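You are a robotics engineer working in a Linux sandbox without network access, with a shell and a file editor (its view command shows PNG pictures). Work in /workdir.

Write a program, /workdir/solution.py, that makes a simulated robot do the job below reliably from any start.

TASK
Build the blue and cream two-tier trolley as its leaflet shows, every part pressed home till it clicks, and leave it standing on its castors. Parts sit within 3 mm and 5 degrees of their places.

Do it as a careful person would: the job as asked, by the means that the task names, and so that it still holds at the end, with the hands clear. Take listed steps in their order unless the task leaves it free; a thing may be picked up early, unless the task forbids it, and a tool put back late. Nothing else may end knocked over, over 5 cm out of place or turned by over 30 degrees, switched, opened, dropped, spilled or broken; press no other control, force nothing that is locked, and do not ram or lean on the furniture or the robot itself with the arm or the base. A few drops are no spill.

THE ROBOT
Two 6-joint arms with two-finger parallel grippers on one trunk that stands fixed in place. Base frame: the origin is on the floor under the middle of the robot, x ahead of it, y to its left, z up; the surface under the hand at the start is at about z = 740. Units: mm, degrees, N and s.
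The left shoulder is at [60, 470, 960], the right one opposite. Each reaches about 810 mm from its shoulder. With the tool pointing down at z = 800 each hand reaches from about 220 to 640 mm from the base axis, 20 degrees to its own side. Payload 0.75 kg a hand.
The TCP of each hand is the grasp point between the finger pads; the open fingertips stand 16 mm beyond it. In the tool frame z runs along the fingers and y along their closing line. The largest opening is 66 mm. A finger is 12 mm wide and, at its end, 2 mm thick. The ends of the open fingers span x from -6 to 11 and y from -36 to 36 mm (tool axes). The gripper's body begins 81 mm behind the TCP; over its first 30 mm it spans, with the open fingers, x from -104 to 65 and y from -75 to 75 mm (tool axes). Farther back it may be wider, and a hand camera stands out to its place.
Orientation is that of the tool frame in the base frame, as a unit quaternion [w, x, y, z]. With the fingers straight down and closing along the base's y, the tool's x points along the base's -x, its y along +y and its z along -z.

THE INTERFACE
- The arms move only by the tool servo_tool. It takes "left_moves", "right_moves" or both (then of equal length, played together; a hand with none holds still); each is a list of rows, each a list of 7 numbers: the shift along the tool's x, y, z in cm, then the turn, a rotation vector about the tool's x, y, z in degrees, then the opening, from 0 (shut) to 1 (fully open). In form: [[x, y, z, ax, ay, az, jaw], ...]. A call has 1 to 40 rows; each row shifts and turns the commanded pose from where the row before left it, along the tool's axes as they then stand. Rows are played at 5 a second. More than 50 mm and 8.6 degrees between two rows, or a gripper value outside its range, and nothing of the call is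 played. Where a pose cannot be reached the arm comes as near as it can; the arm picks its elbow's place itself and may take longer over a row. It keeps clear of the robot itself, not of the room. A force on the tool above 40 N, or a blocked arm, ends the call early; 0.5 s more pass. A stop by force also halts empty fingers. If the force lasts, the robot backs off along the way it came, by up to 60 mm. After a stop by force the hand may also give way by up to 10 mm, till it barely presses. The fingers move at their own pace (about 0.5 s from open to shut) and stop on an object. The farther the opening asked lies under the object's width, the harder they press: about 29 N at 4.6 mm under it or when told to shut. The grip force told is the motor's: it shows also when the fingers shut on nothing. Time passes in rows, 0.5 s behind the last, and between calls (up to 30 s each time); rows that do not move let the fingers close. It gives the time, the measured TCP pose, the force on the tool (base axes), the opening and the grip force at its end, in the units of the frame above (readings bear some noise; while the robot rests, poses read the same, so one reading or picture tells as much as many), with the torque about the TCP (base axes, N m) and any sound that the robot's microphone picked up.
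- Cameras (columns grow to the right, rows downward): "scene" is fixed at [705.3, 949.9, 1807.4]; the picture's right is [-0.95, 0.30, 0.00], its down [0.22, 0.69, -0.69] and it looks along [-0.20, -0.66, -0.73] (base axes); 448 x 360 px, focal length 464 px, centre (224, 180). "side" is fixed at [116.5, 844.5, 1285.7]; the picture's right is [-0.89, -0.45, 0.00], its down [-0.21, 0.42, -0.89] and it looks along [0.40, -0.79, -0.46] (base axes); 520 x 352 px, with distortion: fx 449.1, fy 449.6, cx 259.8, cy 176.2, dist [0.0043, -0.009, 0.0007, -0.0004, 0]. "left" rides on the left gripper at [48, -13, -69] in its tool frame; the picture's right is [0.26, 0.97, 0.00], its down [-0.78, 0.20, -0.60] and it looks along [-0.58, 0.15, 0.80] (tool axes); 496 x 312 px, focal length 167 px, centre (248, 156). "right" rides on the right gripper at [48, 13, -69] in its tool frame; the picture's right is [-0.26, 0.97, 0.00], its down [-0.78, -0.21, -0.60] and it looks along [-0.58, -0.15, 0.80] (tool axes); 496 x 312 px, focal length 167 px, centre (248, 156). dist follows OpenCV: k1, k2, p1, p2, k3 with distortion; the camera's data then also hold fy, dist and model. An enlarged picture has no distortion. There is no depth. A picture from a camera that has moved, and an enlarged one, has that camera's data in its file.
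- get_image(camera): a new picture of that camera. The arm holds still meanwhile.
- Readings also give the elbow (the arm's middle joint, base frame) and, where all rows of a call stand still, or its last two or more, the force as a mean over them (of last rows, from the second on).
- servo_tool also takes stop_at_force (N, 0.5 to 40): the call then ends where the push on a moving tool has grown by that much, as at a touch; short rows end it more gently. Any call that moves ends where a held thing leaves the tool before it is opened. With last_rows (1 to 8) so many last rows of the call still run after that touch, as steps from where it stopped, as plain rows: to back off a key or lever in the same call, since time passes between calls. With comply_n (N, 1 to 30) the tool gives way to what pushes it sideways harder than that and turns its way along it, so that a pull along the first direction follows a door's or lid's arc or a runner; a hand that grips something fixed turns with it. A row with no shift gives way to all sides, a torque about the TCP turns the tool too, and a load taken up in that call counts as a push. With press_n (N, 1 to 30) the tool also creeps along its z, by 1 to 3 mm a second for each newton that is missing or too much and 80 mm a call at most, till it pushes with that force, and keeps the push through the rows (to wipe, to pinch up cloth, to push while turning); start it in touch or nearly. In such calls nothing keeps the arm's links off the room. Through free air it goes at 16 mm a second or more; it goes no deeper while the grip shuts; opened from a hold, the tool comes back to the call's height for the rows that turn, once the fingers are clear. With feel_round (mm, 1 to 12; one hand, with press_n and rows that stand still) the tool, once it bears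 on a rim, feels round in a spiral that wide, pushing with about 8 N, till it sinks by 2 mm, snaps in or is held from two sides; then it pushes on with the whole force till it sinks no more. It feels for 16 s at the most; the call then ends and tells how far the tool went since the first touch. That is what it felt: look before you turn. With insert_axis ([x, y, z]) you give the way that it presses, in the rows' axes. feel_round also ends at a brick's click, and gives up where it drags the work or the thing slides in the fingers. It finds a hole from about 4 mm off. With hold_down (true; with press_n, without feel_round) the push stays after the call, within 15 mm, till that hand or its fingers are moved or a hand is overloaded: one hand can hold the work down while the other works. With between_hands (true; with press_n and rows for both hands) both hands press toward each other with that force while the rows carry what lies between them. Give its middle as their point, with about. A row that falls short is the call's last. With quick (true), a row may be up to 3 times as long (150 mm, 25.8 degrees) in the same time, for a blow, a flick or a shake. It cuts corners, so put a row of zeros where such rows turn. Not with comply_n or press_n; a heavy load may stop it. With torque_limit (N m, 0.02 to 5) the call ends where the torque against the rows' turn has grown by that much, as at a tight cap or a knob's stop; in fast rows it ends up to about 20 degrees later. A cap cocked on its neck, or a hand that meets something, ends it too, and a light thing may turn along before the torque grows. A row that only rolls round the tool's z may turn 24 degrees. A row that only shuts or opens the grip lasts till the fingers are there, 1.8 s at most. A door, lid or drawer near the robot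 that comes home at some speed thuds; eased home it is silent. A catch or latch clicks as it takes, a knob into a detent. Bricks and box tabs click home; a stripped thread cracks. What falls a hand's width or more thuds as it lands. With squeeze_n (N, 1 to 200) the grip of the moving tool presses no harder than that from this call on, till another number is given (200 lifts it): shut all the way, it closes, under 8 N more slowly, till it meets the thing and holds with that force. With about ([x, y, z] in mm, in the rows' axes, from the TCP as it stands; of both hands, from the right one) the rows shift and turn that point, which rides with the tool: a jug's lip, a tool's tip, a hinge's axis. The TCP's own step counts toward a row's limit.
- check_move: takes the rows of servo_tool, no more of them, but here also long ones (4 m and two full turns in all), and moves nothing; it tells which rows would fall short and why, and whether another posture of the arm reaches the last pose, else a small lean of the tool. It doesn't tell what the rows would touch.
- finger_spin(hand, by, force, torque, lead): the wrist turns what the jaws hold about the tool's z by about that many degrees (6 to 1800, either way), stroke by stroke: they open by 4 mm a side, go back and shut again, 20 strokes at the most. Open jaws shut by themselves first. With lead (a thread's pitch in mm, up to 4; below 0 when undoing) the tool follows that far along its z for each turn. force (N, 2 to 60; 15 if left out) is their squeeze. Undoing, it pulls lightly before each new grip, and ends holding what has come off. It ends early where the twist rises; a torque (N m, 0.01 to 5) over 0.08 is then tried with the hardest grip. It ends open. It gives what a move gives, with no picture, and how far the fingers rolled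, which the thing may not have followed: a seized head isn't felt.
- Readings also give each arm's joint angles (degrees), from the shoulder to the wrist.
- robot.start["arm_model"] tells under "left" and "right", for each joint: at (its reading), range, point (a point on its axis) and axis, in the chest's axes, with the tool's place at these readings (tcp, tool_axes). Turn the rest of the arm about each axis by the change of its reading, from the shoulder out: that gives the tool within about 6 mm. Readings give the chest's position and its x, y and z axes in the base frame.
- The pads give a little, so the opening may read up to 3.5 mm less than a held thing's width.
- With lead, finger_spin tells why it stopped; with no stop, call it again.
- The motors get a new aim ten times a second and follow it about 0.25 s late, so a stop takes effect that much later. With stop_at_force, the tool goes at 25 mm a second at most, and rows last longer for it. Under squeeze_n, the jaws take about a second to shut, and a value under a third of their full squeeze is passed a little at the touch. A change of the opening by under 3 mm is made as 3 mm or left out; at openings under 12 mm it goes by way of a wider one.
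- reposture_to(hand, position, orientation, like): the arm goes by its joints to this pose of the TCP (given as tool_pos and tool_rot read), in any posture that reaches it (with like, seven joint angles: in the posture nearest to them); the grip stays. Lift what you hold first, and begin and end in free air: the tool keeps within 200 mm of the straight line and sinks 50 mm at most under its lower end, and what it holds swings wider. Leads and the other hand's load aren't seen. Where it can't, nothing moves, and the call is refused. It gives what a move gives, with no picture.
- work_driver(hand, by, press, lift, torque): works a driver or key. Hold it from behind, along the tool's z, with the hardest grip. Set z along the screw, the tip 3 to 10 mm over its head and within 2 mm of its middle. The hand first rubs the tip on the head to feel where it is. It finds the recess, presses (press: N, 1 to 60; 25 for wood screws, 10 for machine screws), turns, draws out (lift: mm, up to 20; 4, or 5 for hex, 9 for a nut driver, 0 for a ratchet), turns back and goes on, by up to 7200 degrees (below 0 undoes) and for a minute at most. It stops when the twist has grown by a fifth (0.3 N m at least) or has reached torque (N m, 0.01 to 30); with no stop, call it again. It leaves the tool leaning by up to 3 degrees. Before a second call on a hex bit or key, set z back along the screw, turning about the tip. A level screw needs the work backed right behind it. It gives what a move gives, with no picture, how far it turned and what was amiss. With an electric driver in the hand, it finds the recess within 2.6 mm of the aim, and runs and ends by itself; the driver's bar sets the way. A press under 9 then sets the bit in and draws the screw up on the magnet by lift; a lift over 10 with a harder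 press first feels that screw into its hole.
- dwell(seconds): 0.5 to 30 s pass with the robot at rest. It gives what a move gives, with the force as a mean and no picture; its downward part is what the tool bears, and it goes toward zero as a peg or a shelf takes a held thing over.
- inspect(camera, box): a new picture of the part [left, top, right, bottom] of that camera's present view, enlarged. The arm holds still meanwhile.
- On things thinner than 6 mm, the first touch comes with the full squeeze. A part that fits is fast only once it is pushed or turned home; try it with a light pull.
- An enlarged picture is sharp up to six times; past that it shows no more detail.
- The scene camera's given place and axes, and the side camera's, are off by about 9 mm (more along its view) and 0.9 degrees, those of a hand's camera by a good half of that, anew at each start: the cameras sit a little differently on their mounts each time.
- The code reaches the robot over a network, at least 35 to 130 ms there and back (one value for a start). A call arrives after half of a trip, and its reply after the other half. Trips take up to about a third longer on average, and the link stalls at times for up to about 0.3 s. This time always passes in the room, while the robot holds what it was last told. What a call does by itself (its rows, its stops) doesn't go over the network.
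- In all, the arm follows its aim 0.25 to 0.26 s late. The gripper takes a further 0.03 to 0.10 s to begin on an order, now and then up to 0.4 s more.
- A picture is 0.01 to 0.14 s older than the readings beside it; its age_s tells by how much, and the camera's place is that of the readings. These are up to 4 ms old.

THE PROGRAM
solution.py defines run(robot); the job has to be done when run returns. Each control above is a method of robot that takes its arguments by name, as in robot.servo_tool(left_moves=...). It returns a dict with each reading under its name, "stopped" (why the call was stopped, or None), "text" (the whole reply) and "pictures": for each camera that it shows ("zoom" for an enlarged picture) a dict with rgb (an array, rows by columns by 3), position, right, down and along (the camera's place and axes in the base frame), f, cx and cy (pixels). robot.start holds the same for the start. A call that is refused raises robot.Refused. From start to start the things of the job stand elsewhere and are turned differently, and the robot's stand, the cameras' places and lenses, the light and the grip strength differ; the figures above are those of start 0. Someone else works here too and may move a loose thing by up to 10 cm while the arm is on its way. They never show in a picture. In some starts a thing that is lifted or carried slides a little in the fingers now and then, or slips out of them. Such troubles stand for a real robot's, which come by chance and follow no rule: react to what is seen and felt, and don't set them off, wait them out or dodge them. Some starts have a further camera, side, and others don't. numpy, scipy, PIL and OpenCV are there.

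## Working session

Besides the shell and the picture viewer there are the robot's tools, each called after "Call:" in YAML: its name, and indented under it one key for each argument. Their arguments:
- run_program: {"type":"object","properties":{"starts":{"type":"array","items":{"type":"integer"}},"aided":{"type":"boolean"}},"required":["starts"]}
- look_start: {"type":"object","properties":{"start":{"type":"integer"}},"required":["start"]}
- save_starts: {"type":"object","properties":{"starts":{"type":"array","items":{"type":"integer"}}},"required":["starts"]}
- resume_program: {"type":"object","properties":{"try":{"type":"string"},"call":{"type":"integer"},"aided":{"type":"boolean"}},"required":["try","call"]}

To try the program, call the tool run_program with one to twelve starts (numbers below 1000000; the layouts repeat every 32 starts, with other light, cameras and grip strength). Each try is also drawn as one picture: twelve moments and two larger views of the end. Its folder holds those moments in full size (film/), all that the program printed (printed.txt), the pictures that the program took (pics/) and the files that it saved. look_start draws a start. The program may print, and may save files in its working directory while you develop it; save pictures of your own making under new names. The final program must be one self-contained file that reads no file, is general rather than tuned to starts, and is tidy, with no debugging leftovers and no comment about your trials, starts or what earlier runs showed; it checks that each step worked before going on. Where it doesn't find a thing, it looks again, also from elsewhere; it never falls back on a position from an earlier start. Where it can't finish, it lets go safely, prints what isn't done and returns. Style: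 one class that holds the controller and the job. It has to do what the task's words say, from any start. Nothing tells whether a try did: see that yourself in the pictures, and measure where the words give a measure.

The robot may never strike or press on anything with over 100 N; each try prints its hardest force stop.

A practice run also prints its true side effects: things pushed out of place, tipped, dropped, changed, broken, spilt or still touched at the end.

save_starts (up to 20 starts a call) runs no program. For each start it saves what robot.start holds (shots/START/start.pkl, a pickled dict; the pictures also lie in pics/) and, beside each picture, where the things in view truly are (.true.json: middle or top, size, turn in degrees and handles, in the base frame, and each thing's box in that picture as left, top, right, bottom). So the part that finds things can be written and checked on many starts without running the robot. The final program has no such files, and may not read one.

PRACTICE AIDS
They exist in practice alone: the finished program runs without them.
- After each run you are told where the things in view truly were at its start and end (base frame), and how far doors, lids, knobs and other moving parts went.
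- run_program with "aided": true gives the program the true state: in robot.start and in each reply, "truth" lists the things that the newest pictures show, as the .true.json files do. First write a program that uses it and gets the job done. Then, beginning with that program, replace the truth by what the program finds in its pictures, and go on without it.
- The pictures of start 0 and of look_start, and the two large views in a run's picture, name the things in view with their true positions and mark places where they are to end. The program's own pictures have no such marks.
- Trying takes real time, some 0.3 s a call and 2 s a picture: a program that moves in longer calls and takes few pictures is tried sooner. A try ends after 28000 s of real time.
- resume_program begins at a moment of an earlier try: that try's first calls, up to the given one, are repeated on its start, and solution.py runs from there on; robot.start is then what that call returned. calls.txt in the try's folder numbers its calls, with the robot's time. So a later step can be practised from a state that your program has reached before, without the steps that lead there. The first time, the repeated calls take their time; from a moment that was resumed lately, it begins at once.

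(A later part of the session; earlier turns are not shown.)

```bash
cd /workdir && sed -n 401,806p src/70_handle.py; cat src/90_run.py
```

```text
                        for hand, corner in zip(HANDS, (1, 3))], 0)
        cost = (x / 4 + np.maximum(reach - 600, 0) ** 2 / 60 + 10 * np.maximum(27 - np.min(list(gaps.values()), 0), 0)
                + np.maximum(80 - elbow_room, 0) ** 2 / 60)
        self.note("site", sites[cost.argmin(), :3, 3], cost.min())
        return sites[cost.argmin()]

    def crowding(self, points, margin=65):
        """Whether points on the table lie near, under or behind the blue tray or its site."""
        return np.any([(np.abs(points[..., 1] - y) < TRAY[0] / 2 + margin) & (points[..., 0] > x - TRAY[1] / 2 - margin)
                       for x, y in (self.site[:2, 3], self.trays["blue"][:2, 3])], 0)

    def misplaced(self, share):
        """Yields the small parts that are in the trolley's way, each with the hand that should have it.

        If the caps are to be shared, two belong within easy reach of each hand.
        """
        caps = sorted(self.loose("cap"), key=lambda name: self.parts[name].point[1])
        takers = dict(zip(caps, ["right", "right", "left", "left"])) if share else {}
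        for name in caps + self.loose("castor"):
            point = self.parts[name].point
            taker = takers.get(name, self.nearer(point))
            if self.crowding(point) or taker != self.nearer(point) and norm(point - self.arms[taker].shoulder) > 640:
                yield name, taker

    def clear_site(self):
        """Moves the misplaced parts. Returns the places of those that could not be reached."""
        stuck, share = [], True
        for count in range(18):
            share = share and count < 12 and len(self.relays) < 3
            pending = [(name, taker) for name, taker in self.misplaced(share)
                       if all(norm(self.parts[name].point - point) > 10 for point in stuck)]
            if not pending:
                break
            name, taker = pending[0]
            name = self.examine(name, self.nearer(self.parts[name].point))
            hand = name and self.shift_part(name, taker, True)
            if hand == taker:
                self.relays.clear()
            elif name and not hand:
                stuck.append(self.parts[name].point)
        self.relays.clear()
        return stuck

    def make_room(self):
        """Clears the site; if a part or a far socket is out of reach, it also draws the tray nearer."""
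        self.take_stock()
        self.site = self.choose_site()
        stuck, tray = self.clear_site(), self.trays["blue"]
        mouths = place(tray, SOCKETS)
        if not stuck and max(norm(mouth - self.arms[self.nearer(mouth)].shoulder) for mouth in mouths) < 700:
            return
        x, y = grid(np.arange(0, min(self.site[0, 3] - 30 - tray[0, 3], -1), -5), range(-100, 101, 5))
        moves = np.c_[x, y, 0 * x]
        goals = frame(about(2, 90) @ about(0, 180), tray[:3, 3] + moves)
        outlines = place(goals, flat(grid(np.linspace(-149, 149, 31), (-88, 0, 88)).T, 26))
        gaps = [self.clearance(outlines - moves[:, None] * back, self.trolley()) for back in (0, 0.4)]
        cost = x + np.abs(goals[:, 1, 3]) / 2 + 20 * np.maximum(10 - np.min(gaps, (0, 2)), 0)
        for point in stuck:
            cost -= np.minimum([box_distance(tray_box(goal), point) for goal in goals], 90)
        self.note("slide", goals[cost.argmin(), :3, 3], cost.min())
        self.move_by_wheels(lambda tray: np.r_[[tray], between(tray, goals[cost.argmin()], 15)])
        self.let_go(HANDS)
        self.find_trolley()
        self.site = self.choose_site()
        self.clear_site()

    def reach_for_wheel(self, hand, axles):
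        """Goes over a fitted castor whose axle is to pass through some upright frames. Returns the tool's path."""
        pitch, flip = grid(range(-55, 1, 5), (0, 180))
        paths = axles @ turn(1, pitch)[:, None] @ fingers(0, flip, -10 * Z)[:, None]
        way = self.plan(hand, np.concatenate([approach(paths[:, 0], (60, 25)), paths[:, ::4], paths[:, -1:]], 1),
                        pitch ** 2 / 150, opening=HOLDS["fitted castor"][0], ignore=self.trolley() + ["arm"])
        self.set_out(way, "fitted castor")
        self.note("wheel", pitch[way.index], way.cost, way.q[-1])
        return paths[way.index]

    def straighten(self, hand):
        """Turns the near castor on that side until it trails toward the robot."""
        for _ in range(4):
            seat = self.trays["blue"] @ shift(near_socket(hand) + Z * SEAT["castor"]) @ turn(0, 180) @ turn(2, 90)
            views = self.look_round(2, hand, place(seat, AXLE), 160, 70, ignore=self.trolley())
            for view in views:
                view.covered = self.covered(view)
                view.seat = seat  # note
            angle = swivel(views, seat) if views else 0
            self.note("swivel", hand, angle)
            if abs(angle) < 25:
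                return self.park(hand)
            angles = np.linspace(angle, angle - np.clip(angle, -100, 100), 21)
            path = self.reach_for_wheel(hand, seat @ turn(2, angles) @ shift(AXLE) @ turn(2, 180))
            self.close_in({hand: path[0]}, "fitted castor")
            self.follow({hand: path[1:]})
            self.let_go(hand)
            self.recheck("blue", hand)
        raise RuntimeError("a castor would not turn")

    def move_tray(self, paths):
        self.expect(self.follow(paths) and all(map(self.holds, paths)), "the tray slipped or met something")

    def move_by_wheels(self, course):
        """Takes the upturned tray by its near castors through the poses that course lists for it."""
        self.find_trolley()
        self.park(*HANDS)
        for hand in HANDS:
            self.straighten(hand)
        poses, paths = course(self.trays["blue"]), {}
        for hand in HANDS:
            axles = place(poses, near_socket(hand) + [0, -AXLE[0], SEAT["castor"] - AXLE[2]])
            axles[16:, 2] -= 1.5
            paths[hand] = self.reach_for_wheel(hand, frame(about(2, heading(poses[:, :3, 0]) - 90), axles))
        self.close_in({hand: path[0] for hand, path in paths.items()}, "fitted castor")
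        for hand, path in paths.items():
            self.arms[hand].escape = path[::-1]
        self.move_tray({hand: path[1:] for hand, path in paths.items()})
        self.set_tray("blue", poses[-1])

    def raising(self, tray):
        """The tray's poses while its near side rises, until it stands on its far rim."""
        hinge = shift([0, TRAY[1] / 2, TRAY[2]])
        edge = place(tray, hinge[:3, 3])
        drawn = frame(about(2, 90) @ about(0, 180), [min(520, edge[0] - 35), (edge[1] + self.site[1, 3]) / 2, TABLE])
        bases = np.r_[[tray @ hinge], between(tray @ hinge, drawn, 15), [drawn] * 8]
        return bases @ turn(0, 3.0 * np.arange(len(bases))) @ inv(hinge)

    def set_tray_upright(self):
        """Pinches the standing tray's short walls, one hand after the other, and turns it onto its castors.

        Once the lower castors touch the table, the hands only sink, and the tray pivots between the fingers.
        """
        tray, pivot = self.trays["blue"], shift([0, -35, 23])
        poses = between(tray, self.site, 28)
        to_turn = norm(rotvec(poses[:, :3, :3] @ self.site[:3, :3].T))
        lowest = np.minimum(place(poses, [0, TRAY[1] / 2, TRAY[2]])[:, 2], place(poses, [0, 88, -21.3])[:, 2] - 13.8)
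        poses[:, 2, 3] += TABLE - lowest + np.interp(range(28), [0, 2, 6, 10], [4, 8, 8, -1])
        pitch, flip, lag = grid(range(15, 41, 5), (0, 180), (30, 40, 50, 60, 68))
        held = poses @ pivot @ turn(0, np.minimum(to_turn - lag[:, None], 0)) @ inv(pivot)
        for hand, arm in self.arms.items():
            self.let_go(hand, 60)
            grips = wall_grips(0 * lag + WALLS[0] * SIDE[hand], pivot[1, 3] + 11 * np.tan(np.radians(pitch)), -pitch, flip)
            way = self.plan(hand, np.concatenate([approach(tray @ grips, (60, 0)), held @ grips[:, None]], 1),
                            np.where(lag - pitch > 39, np.inf, (pitch + lag) / 3),
                            opening=HOLDS["wall"][0], ignore=self.trolley() + ["arm"])
            self.expect(way and self.travel(hand, way.q[0]), "the tray's wall can't be reached")
            self.note("pinch", pitch[way.index], flip[way.index], lag[way.index], way.cost, way.q[1], way.q[-1])
            self.grip(hand, HOLDS["wall"][0])
            self.close_in({hand: way.poses[1]}, "wall")
            arm.escape = held[way.index] @ inv(tray) @ self.pose(hand)
        self.set_tray("blue", self.site)
        self.move_tray({hand: arm.escape for hand, arm in self.arms.items()})
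        self.let_go(HANDS)

    def turn_over(self):
        if self.trays["blue"][2, 2] < 0:
            self.make_room()
            self.move_by_wheels(self.raising)
            self.set_tray_upright()
            self.find_trolley()
        self.expect(self.trays["blue"][2, 2] > 0, "the blue tray doesn't stand on its castors")

    def roll_home(self):
        """Measures the trolley; if it has strayed from its site, pinches its near wall and rolls it back."""
        name = "cream" if self.stacked else "blue"
        home = self.site @ shift(Z * STOREY * self.stacked)
        self.find_trolley()
        if norm(place(self.trays[name], SOCKETS) - place(home, SOCKETS)).max() < 45:
            return
        self.park(*HANDS)
        tray, hand = self.trays[name], self.nearer(self.trays[name][:3, 3] + home[:3, 3] * Y)
        grips, extra = long_wall_grips()
        extra = extra + self.effort(hand, home @ grips[:, None])
        way = self.plan(hand, approach(tray @ grips, (70, 0)), extra, opening=HOLDS["wall"][0], ignore=[name])
        self.note("roll home", tray[:3, 3], home[:3, 3], way and way.cost)
        if way:
            self.set_out(way, "wall")
            self.close_in({hand: way.poses[-1]}, "wall")
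            self.glide({hand: home @ inv(tray) @ self.pose(hand)}, 4)
            self.set_tray(name, home)
            self.let_go(hand, 70)
            self.recheck(name, hand)

    # ------------------------------------------------------------ the tubes

    def fit_tube(self, corner):
        """Stands a tube in a socket of the blue tray, with the hand on that side."""
        if corner in self.fitted["tube"]:
            return
        self.roll_home()
        name, hand = self.find_tube(), self.nearer(self.socket("tube", corner))
        ends = self.hook_ways(hand, "tube", corner, YAWS)[:, [0, -1]]
        way = self.best_grasp(name, ["tube"], self.nearer(self.parts[name].point), **{hand: ends})
        self.expect(way, "a tube can't be reached")
        self.take(name, way)
        if way.hand != hand:
            giver = self.arms[way.hand]
            giver.inside = giver.inside @ END_FOR_END
            side, along, pitch, flip = grid(range(-60, 61, 30), (45, 55), (10, 20, 30), (0, 180))
            grips = turn(2, heading(giver.inside[2, :3]) + side) @ tube_grips(along, pitch, flip, 10)
            extra = (self.effort(hand, ends @ grips[:, None, None]).min(1) + 30 - pitch + (55 - along) / 2
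                     + 6 * np.maximum(10 - hands_gap(way.hand, giver.inside @ grips), 0))
            yaw, tilt, spin = grid(range(0, 360, 45), (0, 45, 90, 135, 180), range(0, 360, 45))
            self.hand_over(way.hand, "tube", grips, extra, about(2, yaw) @ about(1, tilt) @ about(2, spin))
        self.insert(hand, "tube", corner)

    # ------------------------------------------------------------ the cream tray

    def tray_way(self):
        """Poses of the cream tray on its way onto the tubes; its near side leans down and is hooked on first."""
        along, up, lean, _ = np.r_[[LIGHT_HOOK[0] + [0, 25, 0, 0]], LIGHT_HOOK[:-1], TRAY_LANDING].T
        hinge = Y * SOCKETS[0, 1]
        return (self.trays["blue"] @ shift(hinge + Z * TUBE_TOP) @ turn(0, -lean)
                @ shift(np.outer(up, Z) - np.outer(along, Y) - hinge))

    def fetch_cream_tray(self):
        """Pinches the middle of a long wall and lifts the tray. Returns the hand that has it."""
        self.park(*HANDS)
        self.refind_cream_tray()
        hand = self.nearer(self.trays["cream"][:3, 3])
        grips, extra = long_wall_grips()
        extra = extra + self.effort(hand, self.tray_way()[[0, -1]] @ grips[:, None])
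        trays = self.trays["cream"] @ turn(2, np.array([0, 180]))
        way = self.plan(hand, approach(np.concatenate(trays[:, None] @ grips), (70, 0)), np.tile(extra, 2),
                        opening=HOLDS["wall"][0], ignore=["cream", "arm"])
        self.park(OTHER[hand])
        self.set_out(way, "wall")
        self.note("cream grip", way.index, way.cost, way.q[-1])
        tray = self.trays["cream"] = trays[way.index // len(grips)]
        found = find_pattern(self.picture(hand), tray @ shift(Z * FLOOR))
        self.note("last look tray", found and (len(found.points), found.lead, (inv(tray) @ found.T)[:3, 3]))
        self.expect(found and norm(found.T[:3, 3] - tray[:3, 3]) < 7, "the cream tray has moved")
        self.close_in({hand: way.poses[-1]}, "wall")
        self.arms[hand].inside = inv(self.pose(hand)) @ tray
        del self.solids["cream"]
        self.glide({hand: shift(Z * 90) @ self.pose(hand)})
        self.keep_load(hand)
        return hand

    def put_back(self, hand):
        """Sets the cream tray down where it lay."""
        poses = shift(np.outer([90, 1], Z)) @ self.trays["cream"] @ inv(self.arms[hand].inside)
        way = self.plan(hand, poses[None], load=NO_LOAD, ignore=["cream"])
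        self.expect(way, "the cream tray can't be put back")
        self.carry(hand, way.q[0])
        self.glide({hand: poses[1]}, 5)
        self.let_go(hand, 70)
        self.set_tray("cream", self.trays["cream"])

    def watch_tray(self, hand):
        """Has the other hand measure how the tray hangs in the fingers; returns its pose."""
        arm = self.arms[hand]
        T = next(self.sight_tray("cream", self.pose(hand) @ arm.inside, OTHER[hand]), None)
        self.park(OTHER[hand])
        self.expect(T is not None, "the tray isn't where it was in the fingers")
        self.note("in hand", (inv(self.pose(hand) @ arm.inside) @ T)[:3, 3], rotvec((inv(self.pose(hand) @ arm.inside) @ T)[:3, :3]))
        arm.inside = inv(self.pose(hand)) @ T
        self.keep_load(hand)
        return T

    def lands(self, hand):
        """Whether all the held tray's sockets are on the tubes; if only just, it is first lowered farther."""
        for again in (False, True):
            tray = self.watch_tray(hand)
            depths = TUBE_TOP - place(inv(self.trays["blue"]) @ tray, SOCKETS)[:, 2]
            self.note("depths", depths)
            if again or depths.min() > 4 or depths.max() < 2.5:
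                return depths.min() > 4
            self.glide({hand: level(tray, self.site[2, 3] + TUBE_TOP - 12) @ inv(self.arms[hand].inside)}, 3)

    def mount_cream_tray(self):
        """Hooks the cream tray onto the near tubes, lowers it onto the far ones and lets go."""
        if self.stacked:
            return
        self.roll_home()
        hand = self.fetch_cream_tray()
        arm, waiting = self.arms[hand], self.joints(hand)
        for aside in (0, 0, 2, -2, 3.5):
            self.recheck("blue", OTHER[hand])
            way = self.plan(hand, self.tray_way()[None, [0, 1, 8, -1]] @ inv(arm.inside), load=NO_LOAD)
            self.expect(way, "the tubes' tops can't be reached")
            self.note("mount", way.cost, way.q[-1])
            self.carry(hand, way.q[0])
            self.watch_tray(hand)
            poses, hinge = shift(-X * aside) @ self.tray_way() @ inv(arm.inside), place(arm.inside, Y * SOCKETS[0, 1])
            self.expect(self.settle(hand, poses[1], hinge, 0.6, 4), "the tray met something")
            self.follow({hand: poses[2:]})
            if self.lands(hand):
                self.stacked = True
                self.set_tray("cream", level(self.pose(hand) @ arm.inside, self.site[2, 3] + STOREY))
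                return self.let_go(hand)
            self.glide({hand: shift(Z * 30) @ self.pose(hand)}, 3)
            self.glide({hand: shift(Z * 30) @ self.pose(hand)})
            self.carry(hand, waiting)
        raise RuntimeError("the cream tray didn't go onto the tubes")

    def all_clicked(self):
        return self.snaps >= sum(map(len, self.fitted.values())) + self.stacked

    def press_cream_tray(self):
        """Presses on the tray's floor with both hands until it clicks."""
        if not self.all_clicked():
            self.find_trolley()
            self.press({hand: place(self.trays["cream"], [90 * SIDE[hand], 0, FLOOR + 2]) for hand in HANDS})
        self.expect(self.all_clicked(), "a joint hasn't clicked")

    # ------------------------------------------------------------ the caps

    def capped(self, corner):
        """Whether a cap is to be seen in a corner of the cream tray."""
        T = shift(self.socket("cap", corner) - Z * SEAT["cap"])
        hand = self.nearer(T[:3, 3])
        self.park(OTHER[hand])
        views = self.look_round(2, hand, place(T, MIDDLE["cap"]), 180, 70, ignore=self.trolley())
        for view in views:
            view.evidence, view.covered = blueness(view.rgb), self.covered(view)
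        self.note("capped", corner, len(views), agreement(views, T, "cap"))
        return agreement(views, T, "cap") > 0

    def fit_cap(self, corner):
        """Takes a cap by its head and presses it into the top of a corner."""
        if corner in self.fitted["cap"]:
            return
        self.roll_home()
        owner = self.nearer(self.socket("cap", corner))
        for _ in range(6):
            name = self.find("cap", owner)
            for hand in (owner, OTHER[owner]):
                ways = self.hook_ways(hand, "cap", corner, YAWS)
                way = self.plan_grasp(hand, name, "cap", ways[:, [0, -1]])
                if way and self.plan_insertion(hand, "cap", ways, way.inside):
                    self.take(name, way)
                    return self.insert(hand, "cap", corner)
            self.shift_part(name, owner, True)
        raise RuntimeError("no cap could be taken by its head")

    def finish(self):
        """Presses the joints again if one was heard to come loose, and sees that the trolley stands."""
        for corner in range(4):
            self.fit_cap(corner)
            if not self.all_clicked():
                self.find_trolley()
                mouth = self.socket("cap", corner)
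                self.press({self.nearer(mouth): mouth + Z * 15})
        self.press_cream_tray()
        self.find_trolley()

    # ------------------------------------------------------------ the job

    def free_hands(self):
        """Puts down whatever the hands hold and parks them."""
        escapes = {}
        for hand, arm in self.arms.items():
            if arm.escape is not None and self.holds(hand):
                escapes[hand], arm.escape = arm.escape, None
            elif arm.inside is None or not self.laden(hand):
                self.let_go(hand, 60 if arm.hold or self.room(hand, self.joints(hand)[None])[0] < 15 else 0)
        if escapes:
            first = max(norm(path[:, :3, 3] - self.pose(hand)[:3, 3]).argmin() for hand, path in escapes.items())
            self.follow({hand: path[first:] for hand, path in escapes.items()})
            self.let_go(list(escapes), 60)
        for hand, arm in self.arms.items():
            if arm.hold:
                self.glide({hand: shift(Z * 40) @ self.pose(hand)})
                self.park(OTHER[hand])
                if arm.hold == "tube":
                    self.watch(hand)
                if arm.hold == "wall":
                    self.put_back(hand)
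                else:
                    self.lay_down(hand, hand)
        self.park(*HANDS)

    def recover(self):
        """After trouble: frees the hands, and looks where the trolley and the loose parts now are."""
        self.free_hands()
        if self.site is not None:
            self.take_stock()
        if self.stacked:
            self.fitted["cap"] = set(filter(self.capped, range(4)))
            self.set_tray("cream", self.trays["cream"])

    def persist(self, step, *arguments):
        """Does a step of the job; after trouble it recovers and tries again. False if all tries fail."""
        for self.retries in range(7):
            try:
                if self.retries:
                    self.recover()
                step(*arguments)
                return True
            except Exception as trouble:
                print(f"Trouble: {trouble}.")
                self.note("TROUBLE", trouble)
        return False

    def build(self):
        """Does the leaflet's steps in their order, and prints those that could not be done."""
        steps = [("finding the parts", self.survey),
                 ("castor 1", self.fit_castor, 1), ("castor 2", self.fit_castor, 3), ("making room", self.make_room),
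                 ("castor 3", self.fit_castor, 0), ("castor 4", self.fit_castor, 2), ("turning over", self.turn_over),
                 *((f"tube {i + 1}", self.fit_tube, corner) for i, corner in enumerate((3, 2, 1, 0))),
                 ("the cream tray", self.mount_cream_tray), ("pressing it home", self.press_cream_tray),
                 *((f"cap {i + 1}", self.fit_cap, corner) for i, corner in enumerate((3, 1, 2, 0))),
                 ("the last check", self.finish)]
        while steps and self.persist(*steps[0][1:]):
            self.mark(steps[0][0])
            steps.pop(0)
        self.persist(self.free_hands)
        print(f"Not done: {', '.join(step[0] for step in steps)}." if steps else "The trolley is built.")

def run(robot):
    TrolleyBuilder(robot).build()
```

Call:
run_program:
  starts: [64,65,67,70,71,72,73,74]
  aided: true

```text
start 64: the program ran to its end; ended at 1707 s after 1224 calls; force stops 0; side effects: none; picture: runs/059_start64/film.png
truly, at the start (base frame, mm): blue trolley tray middle [500.0, 10.0, 757.0], turned -90.0 degrees; blue castor middle [557.0, 454.0, 749.0], turned -161.0 degrees; blue castor middle [470.0, 187.0, 749.0], turned -168.0 degrees; blue castor middle [366.0, 138.0, 749.0], turned -135.0 degrees; cream tube middle [520.0, 388.0, 762.0], turned -90.0 degrees; cream tube middle [520.0, 343.0, 762.0], turned -90.0 degrees; cream tube middle [520.0, 298.0, 762.0], turned -90.0 degrees; cream tube middle [520.0, 253.0, 762.0], turned -90.0 degrees; cream trolley tray middle [480.0, -361.0, 757.0], turned -6.0 degrees; blue end cap middle [575.0, 190.0, 749.0], turned 80.0 degrees; blue end cap middle [374.0, 17.0, 749.0], turned -43.0 degrees; blue end cap middle [395.0, -175.0, 749.0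], turned 48.0 degrees; blue end cap middle [269.0, -2.0, 749.0], turned 119.0 degrees; cap strip middle [320.0, -30.0, 747.0], turned -90.0 degrees; fourth blue castor swivel middle [382.0, 154.0, 755.0], turned to 0.3 degrees (shut 0.0, open 360.0); fourth blue castor wheel middle [386.0, 158.0, 756.0], turned to -2.8 degrees (shut 0.0, open 360.0)
truly, at the end (base frame, mm): blue trolley tray middle [431.0, 6.0, 792.0], turned -90.0 degrees; blue castor middle [351.0, -134.0, 781.0], turned 61.0 degrees; blue castor middle [510.0, -134.0, 781.0], turned 138.0 degrees; blue castor middle [510.0, 146.0, 781.0], turned -179.0 degrees; cream tube middle [351.0, 146.0, 883.0], turned -177.0 degrees; cream tube middle [510.0, 146.0, 883.0], turned -160.0 degrees; cream tube middle [351.0, -134.0, 883.0], turned -173.0 degrees; cream tube middle [510.0, -134.0, 883.0], turned -133.0 degrees; cream trolley tray middle [431.0, 6.0, 974.0], turned -90.0 degrees; blue end cap middle [510.0, 146.0, 993.0], turned 80.0 degrees; blue end cap middle [351.0, 146.0, 993.0], turned -158.0 degrees; blue end cap middle [510.0, -134.0, 993.0], turned -50.0 degrees; blue end cap middle [351.0, -134.0, 993.0], turned 129.0 degrees; castor block middle [345.0, 320.0, 751.0], turned -90.0 degrees; tube rest middle [520.0, 322.0, 751.0], turned -91.0 degrees; first blue castor swivel middle [345.0, 142.0, 760.0], turned to 112.7 degrees (shut 0.0, open 360.0)
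truly, parts that move: fourth blue castor swivel turns from 0 (shut) to 360 (open) degrees: 0.3 at the start, -7.8 to 19.1 on the way, 19.1 at the end; fourth blue castor wheel turns from 0 (shut) to 360 (open) degrees: -2.8 at the start, -106.9 to -2 on the way, -106.9 at the end; third blue castor swivel turns from 0 (shut) to 360 (open) degrees: 0.3 at the start, -59.3 to 0.3 on the way, -49.8 at the end; third blue castor wheel turns from 0 (shut) to 360 (open) degrees: -1.9 at the start, -115 to -1.9 on the way, -112.7 at the end; second blue castor swivel turns from 0 (shut) to 360 (open) degrees: 0.3 at the start, -129 to 7.8 on the way, -127.9 at the end; second blue castor wheel turns from 0 (shut) to 360 (open) degrees: -1.9 at the start, -254.4 to -1.9 on the way, -253.5 at the end; first blue castor wheel turns from 0 (shut) to 360 (open) degrees: -3.5 at the start, -84.8 to 596 on the way, 595.1 at the end; first blue castor swivel turns from 0 (shut) to 360 (open) degrees: 0 at the start, -5.1 to 157.4 on the way, 112.7 at the end
The trolley is built.

start 65: the program ran to its end; ended at 2908 s after 2540 calls; force stops 0; side effects: trolley castor1 on the floor; picture: runs/059_start65/film.png
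truly, at the start (base frame, mm): blue trolley tray middle [500.0, 60.0, 757.0], turned -90.0 degrees; blue castor middle [392.0, 41.0, 748.0], turned 101.0 degrees; blue castor middle [374.0, 124.0, 749.0], turned 84.0 degrees; blue castor middle [413.0, 280.0, 749.0], turned -38.0 degrees; blue castor middle [420.0, 445.0, 749.0], turned 81.0 degrees; cream tube middle [612.0, 453.0, 762.0], turned -92.0 degrees; cream tube middle [610.0, 408.0, 762.0], turned -92.0 degrees; cream tube middle [608.0, 363.0, 762.0], turned -92.0 degrees; cream tube middle [606.0, 318.0, 762.0], turned -92.0 degrees; cream trolley tray middle [454.0, -360.0, 757.0], turned -89.0 degrees; blue end cap middle [286.0, 284.0, 749.0], turned -118.0 degrees; blue end cap middle [383.0, 221.0, 749.0], turned 78.0 degrees; blue end cap middle [374.0, -39.0, 749.0], turned -48.0 degrees; blue end cap middle [591.0, 247.0, 749.0], turned 62.0 degrees; third blue castor wheel middle [391.0, 297.0, 756.0], turned to -1.4 degrees (shut 0.0, open 360.0); third blue castor swivel middle [396.0, 294.0, 755.0], turned to 0.0 degrees (shut 0.0, open 360.0)
truly, at the end (base frame, mm): blue trolley tray middle [438.0, -1.0, 757.0], turned -88.0 degrees; blue castor middle [354.0, 136.0, 768.0], turned 1.0 degrees; blue castor middle [359.0, -542.0, 9.0], turned -52.0 degrees; blue castor middle [363.0, -144.0, 768.0], turned 2.0 degrees; cream tube middle [612.0, 453.0, 762.0], turned -92.0 degrees; cream tube middle [610.0, 408.0, 762.0], turned -92.0 degrees; cream tube middle [608.0, 363.0, 762.0], turned -92.0 degrees; cream tube middle [606.0, 318.0, 762.0], turned -92.0 degrees; cream trolley tray middle [454.0, -360.0, 757.0], turned -89.0 degrees; blue end cap middle [286.0, 284.0, 749.0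], turned -118.0 degrees; blue end cap middle [285.0, -241.0, 749.0], turned 88.0 degrees; blue end cap middle [281.0, -169.0, 749.0], turned -30.0 degrees; blue end cap middle [451.0, 393.0, 749.0], turned 79.0 degrees; castor block middle [344.0, 370.0, 751.0], turned -90.0 degrees; fourth blue castor wheel middle [355.0, -144.0, 796.0], turned to -3.4 degrees (shut 0.0, open 360.0); first blue castor wheel middle [345.0, 136.0, 796.0], turned to 145.1 degrees (shut 0.0, open 360.0)
truly, parts that move: third blue castor wheel turns from 0 (shut) to 360 (open) degrees: -1.4 at the start, -94.5 to -1.4 on the way, -23.8 at the end; third blue castor swivel turns from 0 (shut) to 360 (open) degrees: 0 at the start, -5.6 to 74.7 on the way, 74.1 at the end; second blue castor wheel turns from 0 (shut) to 360 (open) degrees: 1.1 at the start, -84.9 to 12 on the way, -61.3 at the end; second blue castor swivel turns from 0 (shut) to 360 (open) degrees: 1.4 at the start, 1.2 to 1.9 on the way, 1.6 at the end; first blue castor wheel turns from 0 (shut) to 360 (open) degrees: 2.9 at the start, 2.9 to 145.2 on the way, 145.1 at the end; first blue castor swivel turns from 0 (shut) to 360 (open) degrees: 1.4 at the start, -0.8 to 3 on the way, 1.2 at the end; fourth blue castor wheel turns from 0 (shut) to 360 (open) degrees: -2.8 at the start, -3.4 to -2.8 on the way, -3.4 at the end; fourth blue castor swivel turns from 0 (shut) to 360 (open) degrees: 0.3 at the start, -2.2 to 1 on the way, -2.2 at the end
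Trouble: no further castor is to be found.
Trouble: no further castor is to be found.
Trouble: no further castor is to be found.
Trouble: no further castor is to be found.
Trouble: no further castor is to be found.
Trouble: no further castor is to be found.
Trouble: no further castor is to be found.
Not done: castor 4, turning over, tube 1, tube 2, tube 3, tube 4, the cream tray, pressing it home, cap 1, cap 2, cap 3, cap 4, the last check.

start 67: the program ran to its end; ended at 1978 s after 1365 calls; force stops 0; side effects: none; picture: runs/059_start67/film.png
truly, at the start (base frame, mm): blue trolley tray middle [500.0, 60.0, 757.0], turned -90.0 degrees; blue castor middle [330.0, 157.0, 749.0], turned 35.0 degrees; blue castor middle [295.0, 193.0, 752.0], turned -2.0 degrees; blue castor middle [287.0, 371.0, 749.0], turned 89.0 degrees; blue castor middle [415.0, 481.0, 749.0], turned 25.0 degrees; cream tube middle [600.0, 473.0, 762.0], turned -101.0 degrees; cream tube middle [591.0, 429.0, 762.0], turned -101.0 degrees; cream tube middle [582.0, 385.0, 762.0], turned -101.0 degrees; cream tube middle [573.0, 341.0, 762.0], turned -101.0 degrees; cream trolley tray middle [515.0, -365.0, 757.0], turned 76.0 degrees; blue end cap middle [383.0, 127.0, 749.0], turned -136.0 degrees; blue end cap middle [275.0, -146.0, 749.0], turned -50.0 degrees; blue end cap middle [528.0, -169.0, 749.0], turned 97.0 degrees; blue end cap middle [377.0, -55.0, 749.0], turned -151.0 degrees; first blue castor swivel middle [312.0, 145.0, 755.0], turned to -0.1 degrees (shut 0.0, open 360.0); first blue castor wheel middle [307.0, 141.0, 756.0], turned to -8.0 degrees (shut 0.0, open 360.0)
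truly, at the end (base frame, mm): blue trolley tray middle [465.0, 25.0, 792.0], turned -88.0 degrees; blue castor middle [381.0, 163.0, 781.0], turned -176.0 degrees; blue castor middle [540.0, 167.0, 781.0], turned -101.0 degrees; blue castor middle [548.0, -113.0, 781.0], turned 179.0 degrees; blue castor middle [389.0, -117.0, 781.0], turned -165.0 degrees; cream tube middle [381.0, 163.0, 883.0], turned -33.0 degrees; cream tube middle [540.0, 167.0, 883.0], turned -4.0 degrees; cream tube middle [389.0, -117.0, 883.0], turned -171.0 degrees; cream tube middle [548.0, -113.0, 883.0], turned -125.0 degrees; cream trolley tray middle [465.0, 25.0, 974.0], turned 92.0 degrees; blue end cap middle [381.0, 163.0, 993.0], turned 79.0 degrees; blue end cap middle [548.0, -113.0, 993.0], turned -99.0 degrees; blue end cap middle [389.0, -117.0, 993.0], turned 175.0 degrees; blue end cap middle [540.0, 167.0, 993.0], turned 66.0 degrees; castor block middle [345.0, 370.0, 751.0], turned -90.0 degrees; first blue castor swivel middle [380.0, 156.0, 760.0], turned to 103.7 degrees (shut 0.0, open 360.0)
truly, parts that move: first blue castor swivel turns from 0 (shut) to 360 (open) degrees: -0.1 at the start, -10.3 to 134 on the way, 103.7 at the end; first blue castor wheel turns from 0 (shut) to 360 (open) degrees: -8 at the start, -677.5 to -8 on the way, -603.8 at the end; third blue castor wheel turns from 0 (shut) to 360 (open) degrees: -1.9 at the start, -241.8 to -1.4 on the way, -241.8 at the end; third blue castor swivel turns from 0 (shut) to 360 (open) degrees: 0.3 at the start, -182 to 3.9 on the way, -182 at the end; fourth blue castor swivel turns from 0 (shut) to 360 (open) degrees: 0.4 at the start, -159.2 to 16.3 on the way, -33.7 at the end; fourth blue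 castor wheel turns from 0 (shut) to 360 (open) degrees: -3.7 at the start, -522.3 to -3.3 on the way, -454.4 at the end; second blue castor swivel turns from 0 (shut) to 360 (open) degrees: 5 at the start, 5 to 197.1 on the way, 197.1 at the end; second blue castor wheel turns from 0 (shut) to 360 (open) degrees: 10.8 at the start, -287.5 to 32.2 on the way, -287.5 at the end
Trouble: the fingers met something.
The trolley is built.

start 70: the program ran to its end; ended at 1842 s after 1334 calls; force stops 0; side effects: none; picture: runs/059_start70/film.png
truly, at the start (base frame, mm): blue trolley tray middle [500.0, -90.0, 757.0], turned -90.0 degrees; blue castor middle [433.0, 271.0, 749.0], turned 172.0 degrees; blue castor middle [286.0, 65.0, 749.0], turned -44.0 degrees; blue castor middle [600.0, 85.0, 750.0], turned 75.0 degrees; blue castor middle [357.0, 45.0, 752.0], turned 169.0 degrees; cream tube middle [574.0, 320.0, 762.0], turned -86.0 degrees; cream tube middle [577.0, 275.0, 762.0], turned -86.0 degrees; cream tube middle [581.0, 230.0, 762.0], turned -86.0 degrees; cream tube middle [584.0, 185.0, 762.0], turned -86.0 degrees; cream trolley tray middle [488.0, -425.0, 757.0], turned -170.0 degrees; blue end cap middle [378.0, -78.0, 749.0], turned -105.0 degrees; blue end cap middle [379.0, -192.0, 749.0], turned -20.0 degrees; blue end cap middle [424.0, 149.0, 749.0], turned -13.0 degrees; blue end cap middle [415.0, -276.0, 749.0], turned 36.0 degrees; cap strip middle [320.0, -130.0, 747.0], turned -90.0 degrees; fourth blue castor swivel middle [368.0, 65.0, 752.0], turned to 0.5 degrees (shut 0.0, open 360.0)
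truly, at the end (base frame, mm): blue trolley tray middle [445.0, -73.0, 792.0], turned -90.0 degrees; blue castor middle [526.0, -212.0, 781.0], turned 166.0 degrees; blue castor middle [367.0, -214.0, 781.0], turned -164.0 degrees; cream tube middle [365.0, 66.0, 883.0], turned 41.0 degrees; cream tube middle [524.0, 68.0, 883.0], turned 9.0 degrees; cream tube middle [367.0, -214.0, 883.0], turned -175.0 degrees; cream tube middle [526.0, -212.0, 883.0], turned 172.0 degrees; cream trolley tray middle [445.0, -73.0, 974.0], turned -90.0 degrees; blue end cap middle [367.0, -214.0, 993.0], turned 109.0 degrees; blue end cap middle [365.0, 66.0, 993.0], turned 128.0 degrees; blue end cap middle [524.0, 68.0, 993.0], turned 107.0 degrees; blue end cap middle [526.0, -212.0, 993.0], turned 167.0 degrees; third blue castor swivel middle [374.0, -213.0, 759.0], turned to 9.5 degrees (shut 0.0, open 360.0); castor block middle [345.0, 220.0, 751.0], turned -90.0 degrees; third blue castor wheel middle [375.0, -213.0, 753.0], turned to -298.1 degrees (shut 0.0, open 360.0)
truly, parts that move: fourth blue castor swivel turns from 0 (shut) to 360 (open) degrees: 0.5 at the start, 0.1 to 70 on the way, 68.7 at the end; fourth blue castor wheel turns from 0 (shut) to 360 (open) degrees: 3.2 at the start, -252.8 to 18 on the way, -252.8 at the end; first blue castor swivel turns from 0 (shut) to 360 (open) degrees: 0 at the start, -24.2 to 3.1 on the way, -5.8 at the end; first blue castor wheel turns from 0 (shut) to 360 (open) degrees: -3.5 at the start, -85.7 to -3.2 on the way, -73.7 at the end; third blue castor wheel turns from 0 (shut) to 360 (open) degrees: -0.3 at the start, -298.1 to 8.1 on the way, -298.1 at the end; second blue castor swivel turns from 0 (shut)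 to 360 (open) degrees: 0.3 at the start, -3.9 to 23.9 on the way, 23.9 at the end; second blue castor wheel turns from 0 (shut) to 360 (open) degrees: -1.9 at the start, -105.7 to -1.9 on the way, -105.1 at the end; third blue castor swivel turns from 0 (shut) to 360 (open) degrees: -12.5 at the start, -18.2 to 51.6 on the way, 9.5 at the end
The trolley is built.

start 71: the program ran to its end; ended at 1845 s after 1345 calls; force stops 0; side effects: none; picture: runs/059_start71/film.png
truly, at the start (base frame, mm): blue trolley tray middle [500.0, 10.0, 757.0], turned -90.0 degrees; blue castor middle [389.0, 64.0, 752.0], turned -25.0 degrees; blue castor middle [296.0, 246.0, 748.0], turned 111.0 degrees; blue castor middle [281.0, 326.0, 749.0], turned -95.0 degrees; blue castor middle [419.0, 375.0, 749.0], turned 28.0 degrees; cream tube middle [593.0, 418.0, 762.0], turned -82.0 degrees; cream tube middle [599.0, 373.0, 762.0], turned -82.0 degrees; cream tube middle [606.0, 329.0, 762.0], turned -82.0 degrees; cream tube middle [612.0, 284.0, 762.0], turned -82.0 degrees; cream trolley tray middle [488.0, -308.0, 757.0], turned -4.0 degrees; blue end cap middle [277.0, -267.0, 749.0], turned 34.0 degrees; blue end cap middle [380.0, -37.0, 749.0], turned -10.0 degrees; blue end cap middle [308.0, -176.0, 749.0], turned 167.0 degrees; blue end cap middle [304.0, 162.0, 749.0], turned 53.0 degrees; cap strip middle [320.0, -30.0, 747.0], turned -90.0 degrees; first blue castor wheel middle [369.0, 43.0, 752.0], turned to 35.4 degrees (shut 0.0, open 360.0)
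truly, at the end (base frame, mm): blue trolley tray middle [429.0, 11.0, 792.0], turned -92.0 degrees; blue castor middle [513.0, 148.0, 781.0], turned -121.0 degrees; blue castor middle [354.0, 154.0, 781.0], turned -93.0 degrees; blue castor middle [345.0, -126.0, 781.0], turned 91.0 degrees; blue castor middle [504.0, -131.0, 781.0], turned 178.0 degrees; cream tube middle [354.0, 154.0, 883.0], turned -38.0 degrees; cream tube middle [513.0, 148.0, 883.0], turned -8.0 degrees; cream tube middle [345.0, -126.0, 883.0], turned 178.0 degrees; cream tube middle [504.0, -131.0, 883.0], turned 86.0 degrees; cream trolley tray middle [429.0, 11.0, 974.0], turned 88.0 degrees; blue end cap middle [504.0, -131.0, 993.0], turned -77.0 degrees; blue end cap middle [354.0, 154.0, 993.0], turned -138.0 degrees; blue end cap middle [345.0, -126.0, 993.0], turned 166.0 degrees; blue end cap middle [513.0, 148.0, 993.0], turned 81.0 degrees; castor block middle [345.0, 320.0, 751.0], turned -90.0 degrees; second blue castor swivel middle [360.0, 150.0, 759.0], turned to 117.9 degrees (shut 0.0, open 360.0)
truly, parts that move: first blue castor wheel turns from 0 (shut) to 360 (open) degrees: 35.4 at the start, -95.3 to 35.4 on the way, -95.3 at the end; first blue castor swivel turns from 0 (shut) to 360 (open) degrees: -0 at the start, -0.1 to 69 on the way, 66.8 at the end; second blue castor wheel turns from 0 (shut) to 360 (open) degrees: -13.9 at the start, -174.2 to 114.2 on the way, -174.2 at the end; second blue castor swivel turns from 0 (shut) to 360 (open) degrees: 4.6 at the start, 1.9 to 117.9 on the way, 117.9 at the end; fourth blue castor wheel turns from 0 (shut) to 360 (open) degrees: -2.8 at the start, -113.1 to -2.7 on the way, -111.2 at the end; third blue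 castor wheel turns from 0 (shut) to 360 (open) degrees: -1.9 at the start, -341.7 to -0.4 on the way, -341.7 at the end; third blue castor swivel turns from 0 (shut) to 360 (open) degrees: 0.3 at the start, -99.5 to 3.9 on the way, -93.3 at the end; fourth blue castor swivel turns from 0 (shut) to 360 (open) degrees: 0.3 at the start, -10 to 10.9 on the way, -10 at the end
Trouble: the left hand lost its load or met something.
The trolley is built.

start 72: the program ran to its end; ended at 1887 s after 1328 calls; force stops 0; side effects: none; picture: runs/059_start72/film.png
truly, at the start (base frame, mm): blue trolley tray middle [500.0, 60.0, 757.0], turned -90.0 degrees; blue castor middle [510.0, 255.0, 749.0], turned -99.0 degrees; blue castor middle [436.0, 257.0, 749.0], turned 38.0 degrees; blue castor middle [634.0, 518.0, 749.0], turned 20.0 degrees; cream tube middle [518.0, 459.0, 762.0], turned -90.0 degrees; cream tube middle [518.0, 414.0, 762.0], turned -90.0 degrees; cream tube middle [518.0, 369.0, 762.0], turned -90.0 degrees; cream tube middle [517.0, 324.0, 762.0], turned -90.0 degrees; cream trolley tray middle [447.0, -290.0, 757.0], turned 14.0 degrees; blue end cap middle [383.0, 215.0, 749.0], turned 94.0 degrees; blue end cap middle [398.0, -121.0, 749.0], turned 159.0 degrees; blue end cap middle [378.0, 16.0, 749.0], turned 29.0 degrees; blue end cap middle [376.0, 157.0, 749.0], turned -129.0 degrees; first blue castor wheel middle [383.0, 384.0, 775.0], turned to -1.3 degrees (shut 0.0, open 360.0); first blue castor swivel middle [386.0, 383.0, 769.0], turned to 1.1 degrees (shut 0.0, open 360.0); third blue castor wheel middle [414.0, 239.0, 756.0], turned to -1.9 degrees (shut 0.0, open 360.0)
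truly, at the end (base frame, mm): blue trolley tray middle [447.0, 31.0, 792.0], turned -89.0 degrees; blue castor middle [525.0, 172.0, 781.0], turned -179.0 degrees; blue castor middle [370.0, -110.0, 781.0], turned 21.0 degrees; cream tube middle [366.0, 169.0, 883.0], turned -158.0 degrees; cream tube middle [525.0, 172.0, 883.0], turned -143.0 degrees; cream tube middle [370.0, -110.0, 883.0], turned -41.0 degrees; cream tube middle [529.0, -108.0, 883.0], turned -27.0 degrees; cream trolley tray middle [447.0, 31.0, 974.0], turned -89.0 degrees; blue end cap middle [525.0, 172.0, 993.0], turned 87.0 degrees; blue end cap middle [529.0, -108.0, 993.0], turned -97.0 degrees; blue end cap middle [370.0, -110.0, 993.0], turned -12.0 degrees; blue end cap middle [366.0, 170.0, 993.0], turned -167.0 degrees; castor block middle [345.0, 370.0, 751.0], turned -90.0 degrees; tube rest middle [517.0, 392.0, 751.0], turned -90.0 degrees; second blue castor swivel middle [368.0, 176.0, 760.0], turned to 96.7 degrees (shut 0.0, open 360.0); second blue castor wheel middle [369.0, 178.0, 753.0], turned to 522.7 degrees (shut 0.0, open 360.0)
truly, parts that move: first blue castor wheel turns from 0 (shut) to 360 (open) degrees: -1.3 at the start, -61.4 to 55.3 on the way, -53.5 at the end; first blue castor swivel turns from 0 (shut) to 360 (open) degrees: 1.1 at the start, -18.8 to 2.1 on the way, -17.1 at the end; third blue castor wheel turns from 0 (shut) to 360 (open) degrees: -1.9 at the start, -99.9 to 6 on the way, -98.8 at the end; third blue castor swivel turns from 0 (shut) to 360 (open) degrees: 0.3 at the start, -10 to 22.3 on the way, 21.9 at the end; second blue castor swivel turns from 0 (shut) to 360 (open) degrees: 0.4 at the start, -1.1 to 96.7 on the way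, 96.7 at the end; second blue castor wheel turns from 0 (shut) to 360 (open) degrees: -3.1 at the start, -82.6 to 543.5 on the way, 522.7 at the end; fourth blue castor wheel turns from 0 (shut) to 360 (open) degrees: -2.8 at the start, -84 to 523.2 on the way, 493.2 at the end; fourth blue castor swivel turns from 0 (shut) to 360 (open) degrees: 0.3 at the start, 0.3 to 96.7 on the way, 96.7 at the end
The trolley is built.

start 73: the program ran to its end; ended at 1941 s after 1323 calls; force stops 0; side effects: none; picture: runs/059_start73/film.png
truly, at the start (base frame, mm): blue trolley tray middle [500.0, -90.0, 757.0], turned -90.0 degrees; blue castor middle [423.0, 152.0, 752.0], turned -27.0 degrees; blue castor middle [635.0, 343.0, 749.0], turned 137.0 degrees; blue castor middle [368.0, 21.0, 749.0], turned -15.0 degrees; blue castor middle [421.0, 334.0, 749.0], turned -162.0 degrees; cream tube middle [619.0, 269.0, 762.0], turned -89.0 degrees; cream tube middle [620.0, 224.0, 762.0], turned -89.0 degrees; cream tube middle [620.0, 179.0, 762.0], turned -89.0 degrees; cream tube middle [621.0, 134.0, 762.0], turned -89.0 degrees; cream trolley tray middle [476.0, -508.0, 757.0], turned 101.0 degrees; blue end cap middle [367.0, -73.0, 749.0], turned -96.0 degrees; blue end cap middle [429.0, 93.0, 749.0], turned 103.0 degrees; blue end cap middle [564.0, -275.0, 749.0], turned -3.0 degrees; blue end cap middle [398.0, -264.0, 749.0], turned 1.0 degrees; third blue castor wheel middle [341.0, 28.0, 756.0], turned to -1.9 degrees (shut 0.0, open 360.0); third blue castor swivel middle [347.0, 27.0, 755.0], turned to 0.3 degrees (shut 0.0, open 360.0)
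truly, at the end (base frame, mm): blue trolley tray middle [449.0, -73.0, 792.0], turned -93.0 degrees; blue castor middle [537.0, 62.0, 781.0], turned 178.0 degrees; blue castor middle [520.0, -218.0, 781.0], turned 178.0 degrees; cream tube middle [378.0, 71.0, 883.0], turned -22.0 degrees; cream tube middle [537.0, 62.0, 883.0], turned 5.0 degrees; cream tube middle [361.0, -208.0, 883.0], turned -134.0 degrees; cream tube middle [520.0, -218.0, 883.0], turned 171.0 degrees; cream trolley tray middle [449.0, -73.0, 974.0], turned -93.0 degrees; blue end cap middle [378.0, 71.0, 993.0], turned 147.0 degrees; blue end cap middle [537.0, 62.0, 993.0], turned 124.0 degrees; blue end cap middle [361.0, -208.0, 993.0], turned -54.0 degrees; blue end cap middle [520.0, -218.0, 993.0], turned -142.0 degrees; second blue castor swivel middle [354.0, -208.0, 760.0], turned to 165.4 degrees (shut 0.0, open 360.0); castor block middle [345.0, 220.0, 751.0], turned -90.0 degrees; second blue castor wheel middle [353.0, -208.0, 753.0], turned to 579.0 degrees (shut 0.0, open 360.0); fourth blue castor swivel middle [526.0, -216.0, 759.0], turned to -21.9 degrees (shut 0.0, open 360.0)
truly, parts that move: third blue castor wheel turns from 0 (shut) to 360 (open) degrees: -1.9 at the start, -69.1 to -1.5 on the way, -25.6 at the end; third blue castor swivel turns from 0 (shut) to 360 (open) degrees: 0.3 at the start, -21.1 to 6.8 on the way, 0.6 at the end; first blue castor wheel turns from 0 (shut) to 360 (open) degrees: 15 at the start, -68.7 to 18.4 on the way, -68.1 at the end; first blue castor swivel turns from 0 (shut) to 360 (open) degrees: 2 at the start, 2 to 212.8 on the way, 212.8 at the end; fourth blue castor swivel turns from 0 (shut) to 360 (open) degrees: 0.3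 at the start, -27 to 6 on the way, -21.9 at the end; fourth blue castor wheel turns from 0 (shut) to 360 (open) degrees: -2.8 at the start, -101.6 to -2.6 on the way, -100.3 at the end; second blue castor swivel turns from 0 (shut) to 360 (open) degrees: 0.1 at the start, -0.9 to 183.3 on the way, 165.4 at the end; second blue castor wheel turns from 0 (shut) to 360 (open) degrees: -2.4 at the start, -2.4 to 579 on the way, 579 at the end
Trouble: the fingers missed the cap.
The trolley is built.

start 74: the program ran to its end; ended at 1732 s after 1211 calls; force stops 0; side effects: none; picture: runs/059_start74/film.png
truly, at the start (base frame, mm): blue trolley tray middle [500.0, 60.0, 757.0], turned -90.0 degrees; blue castor middle [284.0, 517.0, 749.0], turned 55.0 degrees; blue castor middle [482.0, 262.0, 749.0], turned -11.0 degrees; blue castor middle [370.0, 173.0, 749.0], turned 35.0 degrees; blue castor middle [418.0, 461.0, 749.0], turned 39.0 degrees; cream tube middle [609.0, 467.0, 762.0], turned -106.0 degrees; cream tube middle [597.0, 424.0, 762.0], turned -106.0 degrees; cream tube middle [584.0, 380.0, 762.0], turned -106.0 degrees; cream tube middle [572.0, 337.0, 762.0], turned -106.0 degrees; cream trolley tray middle [514.0, -365.0, 757.0], turned -168.0 degrees; blue end cap middle [380.0, 128.0, 749.0], turned -70.0 degrees; blue end cap middle [428.0, 331.0, 749.0], turned -125.0 degrees; blue end cap middle [427.0, -133.0, 749.0], turned -94.0 degrees; blue end cap middle [315.0, 214.0, 749.0], turned -81.0 degrees; third blue castor wheel middle [347.0, 157.0, 756.0], turned to -1.9 degrees (shut 0.0, open 360.0); third blue castor swivel middle [352.0, 160.0, 755.0], turned to 0.3 degrees (shut 0.0, open 360.0)
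truly, at the end (base frame, mm): blue trolley tray middle [446.0, -4.0, 792.0], turned -92.0 degrees; blue castor middle [519.0, -147.0, 781.0], turned 178.0 degrees; blue castor middle [361.0, -141.0, 781.0], turned 14.0 degrees; blue castor middle [531.0, 133.0, 781.0], turned -167.0 degrees; blue castor middle [372.0, 139.0, 781.0], turned -15.0 degrees; cream tube middle [372.0, 139.0, 883.0], turned -25.0 degrees; cream tube middle [531.0, 133.0, 883.0], turned 12.0 degrees; cream tube middle [361.0, -141.0, 883.0], turned 164.0 degrees; cream tube middle [519.0, -147.0, 883.0], turned -131.0 degrees; cream trolley tray middle [446.0, -4.0, 974.0], turned 88.0 degrees; blue end cap middle [520.0, -147.0, 993.0], turned -75.0 degrees; blue end cap middle [372.0, 139.0, 993.0], turned 50.0 degrees; blue end cap middle [361.0, -141.0, 993.0], turned -65.0 degrees; blue end cap middle [531.0, 133.0, 993.0], turned 87.0 degrees; castor block middle [345.0, 370.0, 751.0], turned -90.0 degrees; fourth blue castor swivel middle [370.0, 145.0, 760.0], turned to 55.9 degrees (shut 0.0, open 360.0)
truly, parts that move: third blue castor wheel turns from 0 (shut) to 360 (open) degrees: -1.9 at the start, -81.9 to 33.4 on the way, -60.1 at the end; third blue castor swivel turns from 0 (shut) to 360 (open) degrees: 0.3 at the start, 0.3 to 34.4 on the way, 34.4 at the end; second blue castor wheel turns from 0 (shut) to 360 (open) degrees: -1.9 at the start, -82.6 to 223.4 on the way, 215.4 at the end; second blue castor swivel turns from 0 (shut) to 360 (open) degrees: 0.3 at the start, -1.5 to 96.5 on the way, 96.5 at the end; fourth blue castor wheel turns from 0 (shut) to 360 (open) degrees: -2.8 at the start, -82.8 to 239.9 on the way, 235.6 at the end; fourth blue castor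 swivel turns from 0 (shut) to 360 (open) degrees: 0.3 at the start, -6.9 to 60.7 on the way, 55.9 at the end; first blue castor swivel turns from 0 (shut) to 360 (open) degrees: 0 at the start, -25.1 to 1.7 on the way, -16.1 at the end; first blue castor wheel turns from 0 (shut) to 360 (open) degrees: -3.5 at the start, -104.9 to -3 on the way, -94.7 at the end
The trolley is built.
```

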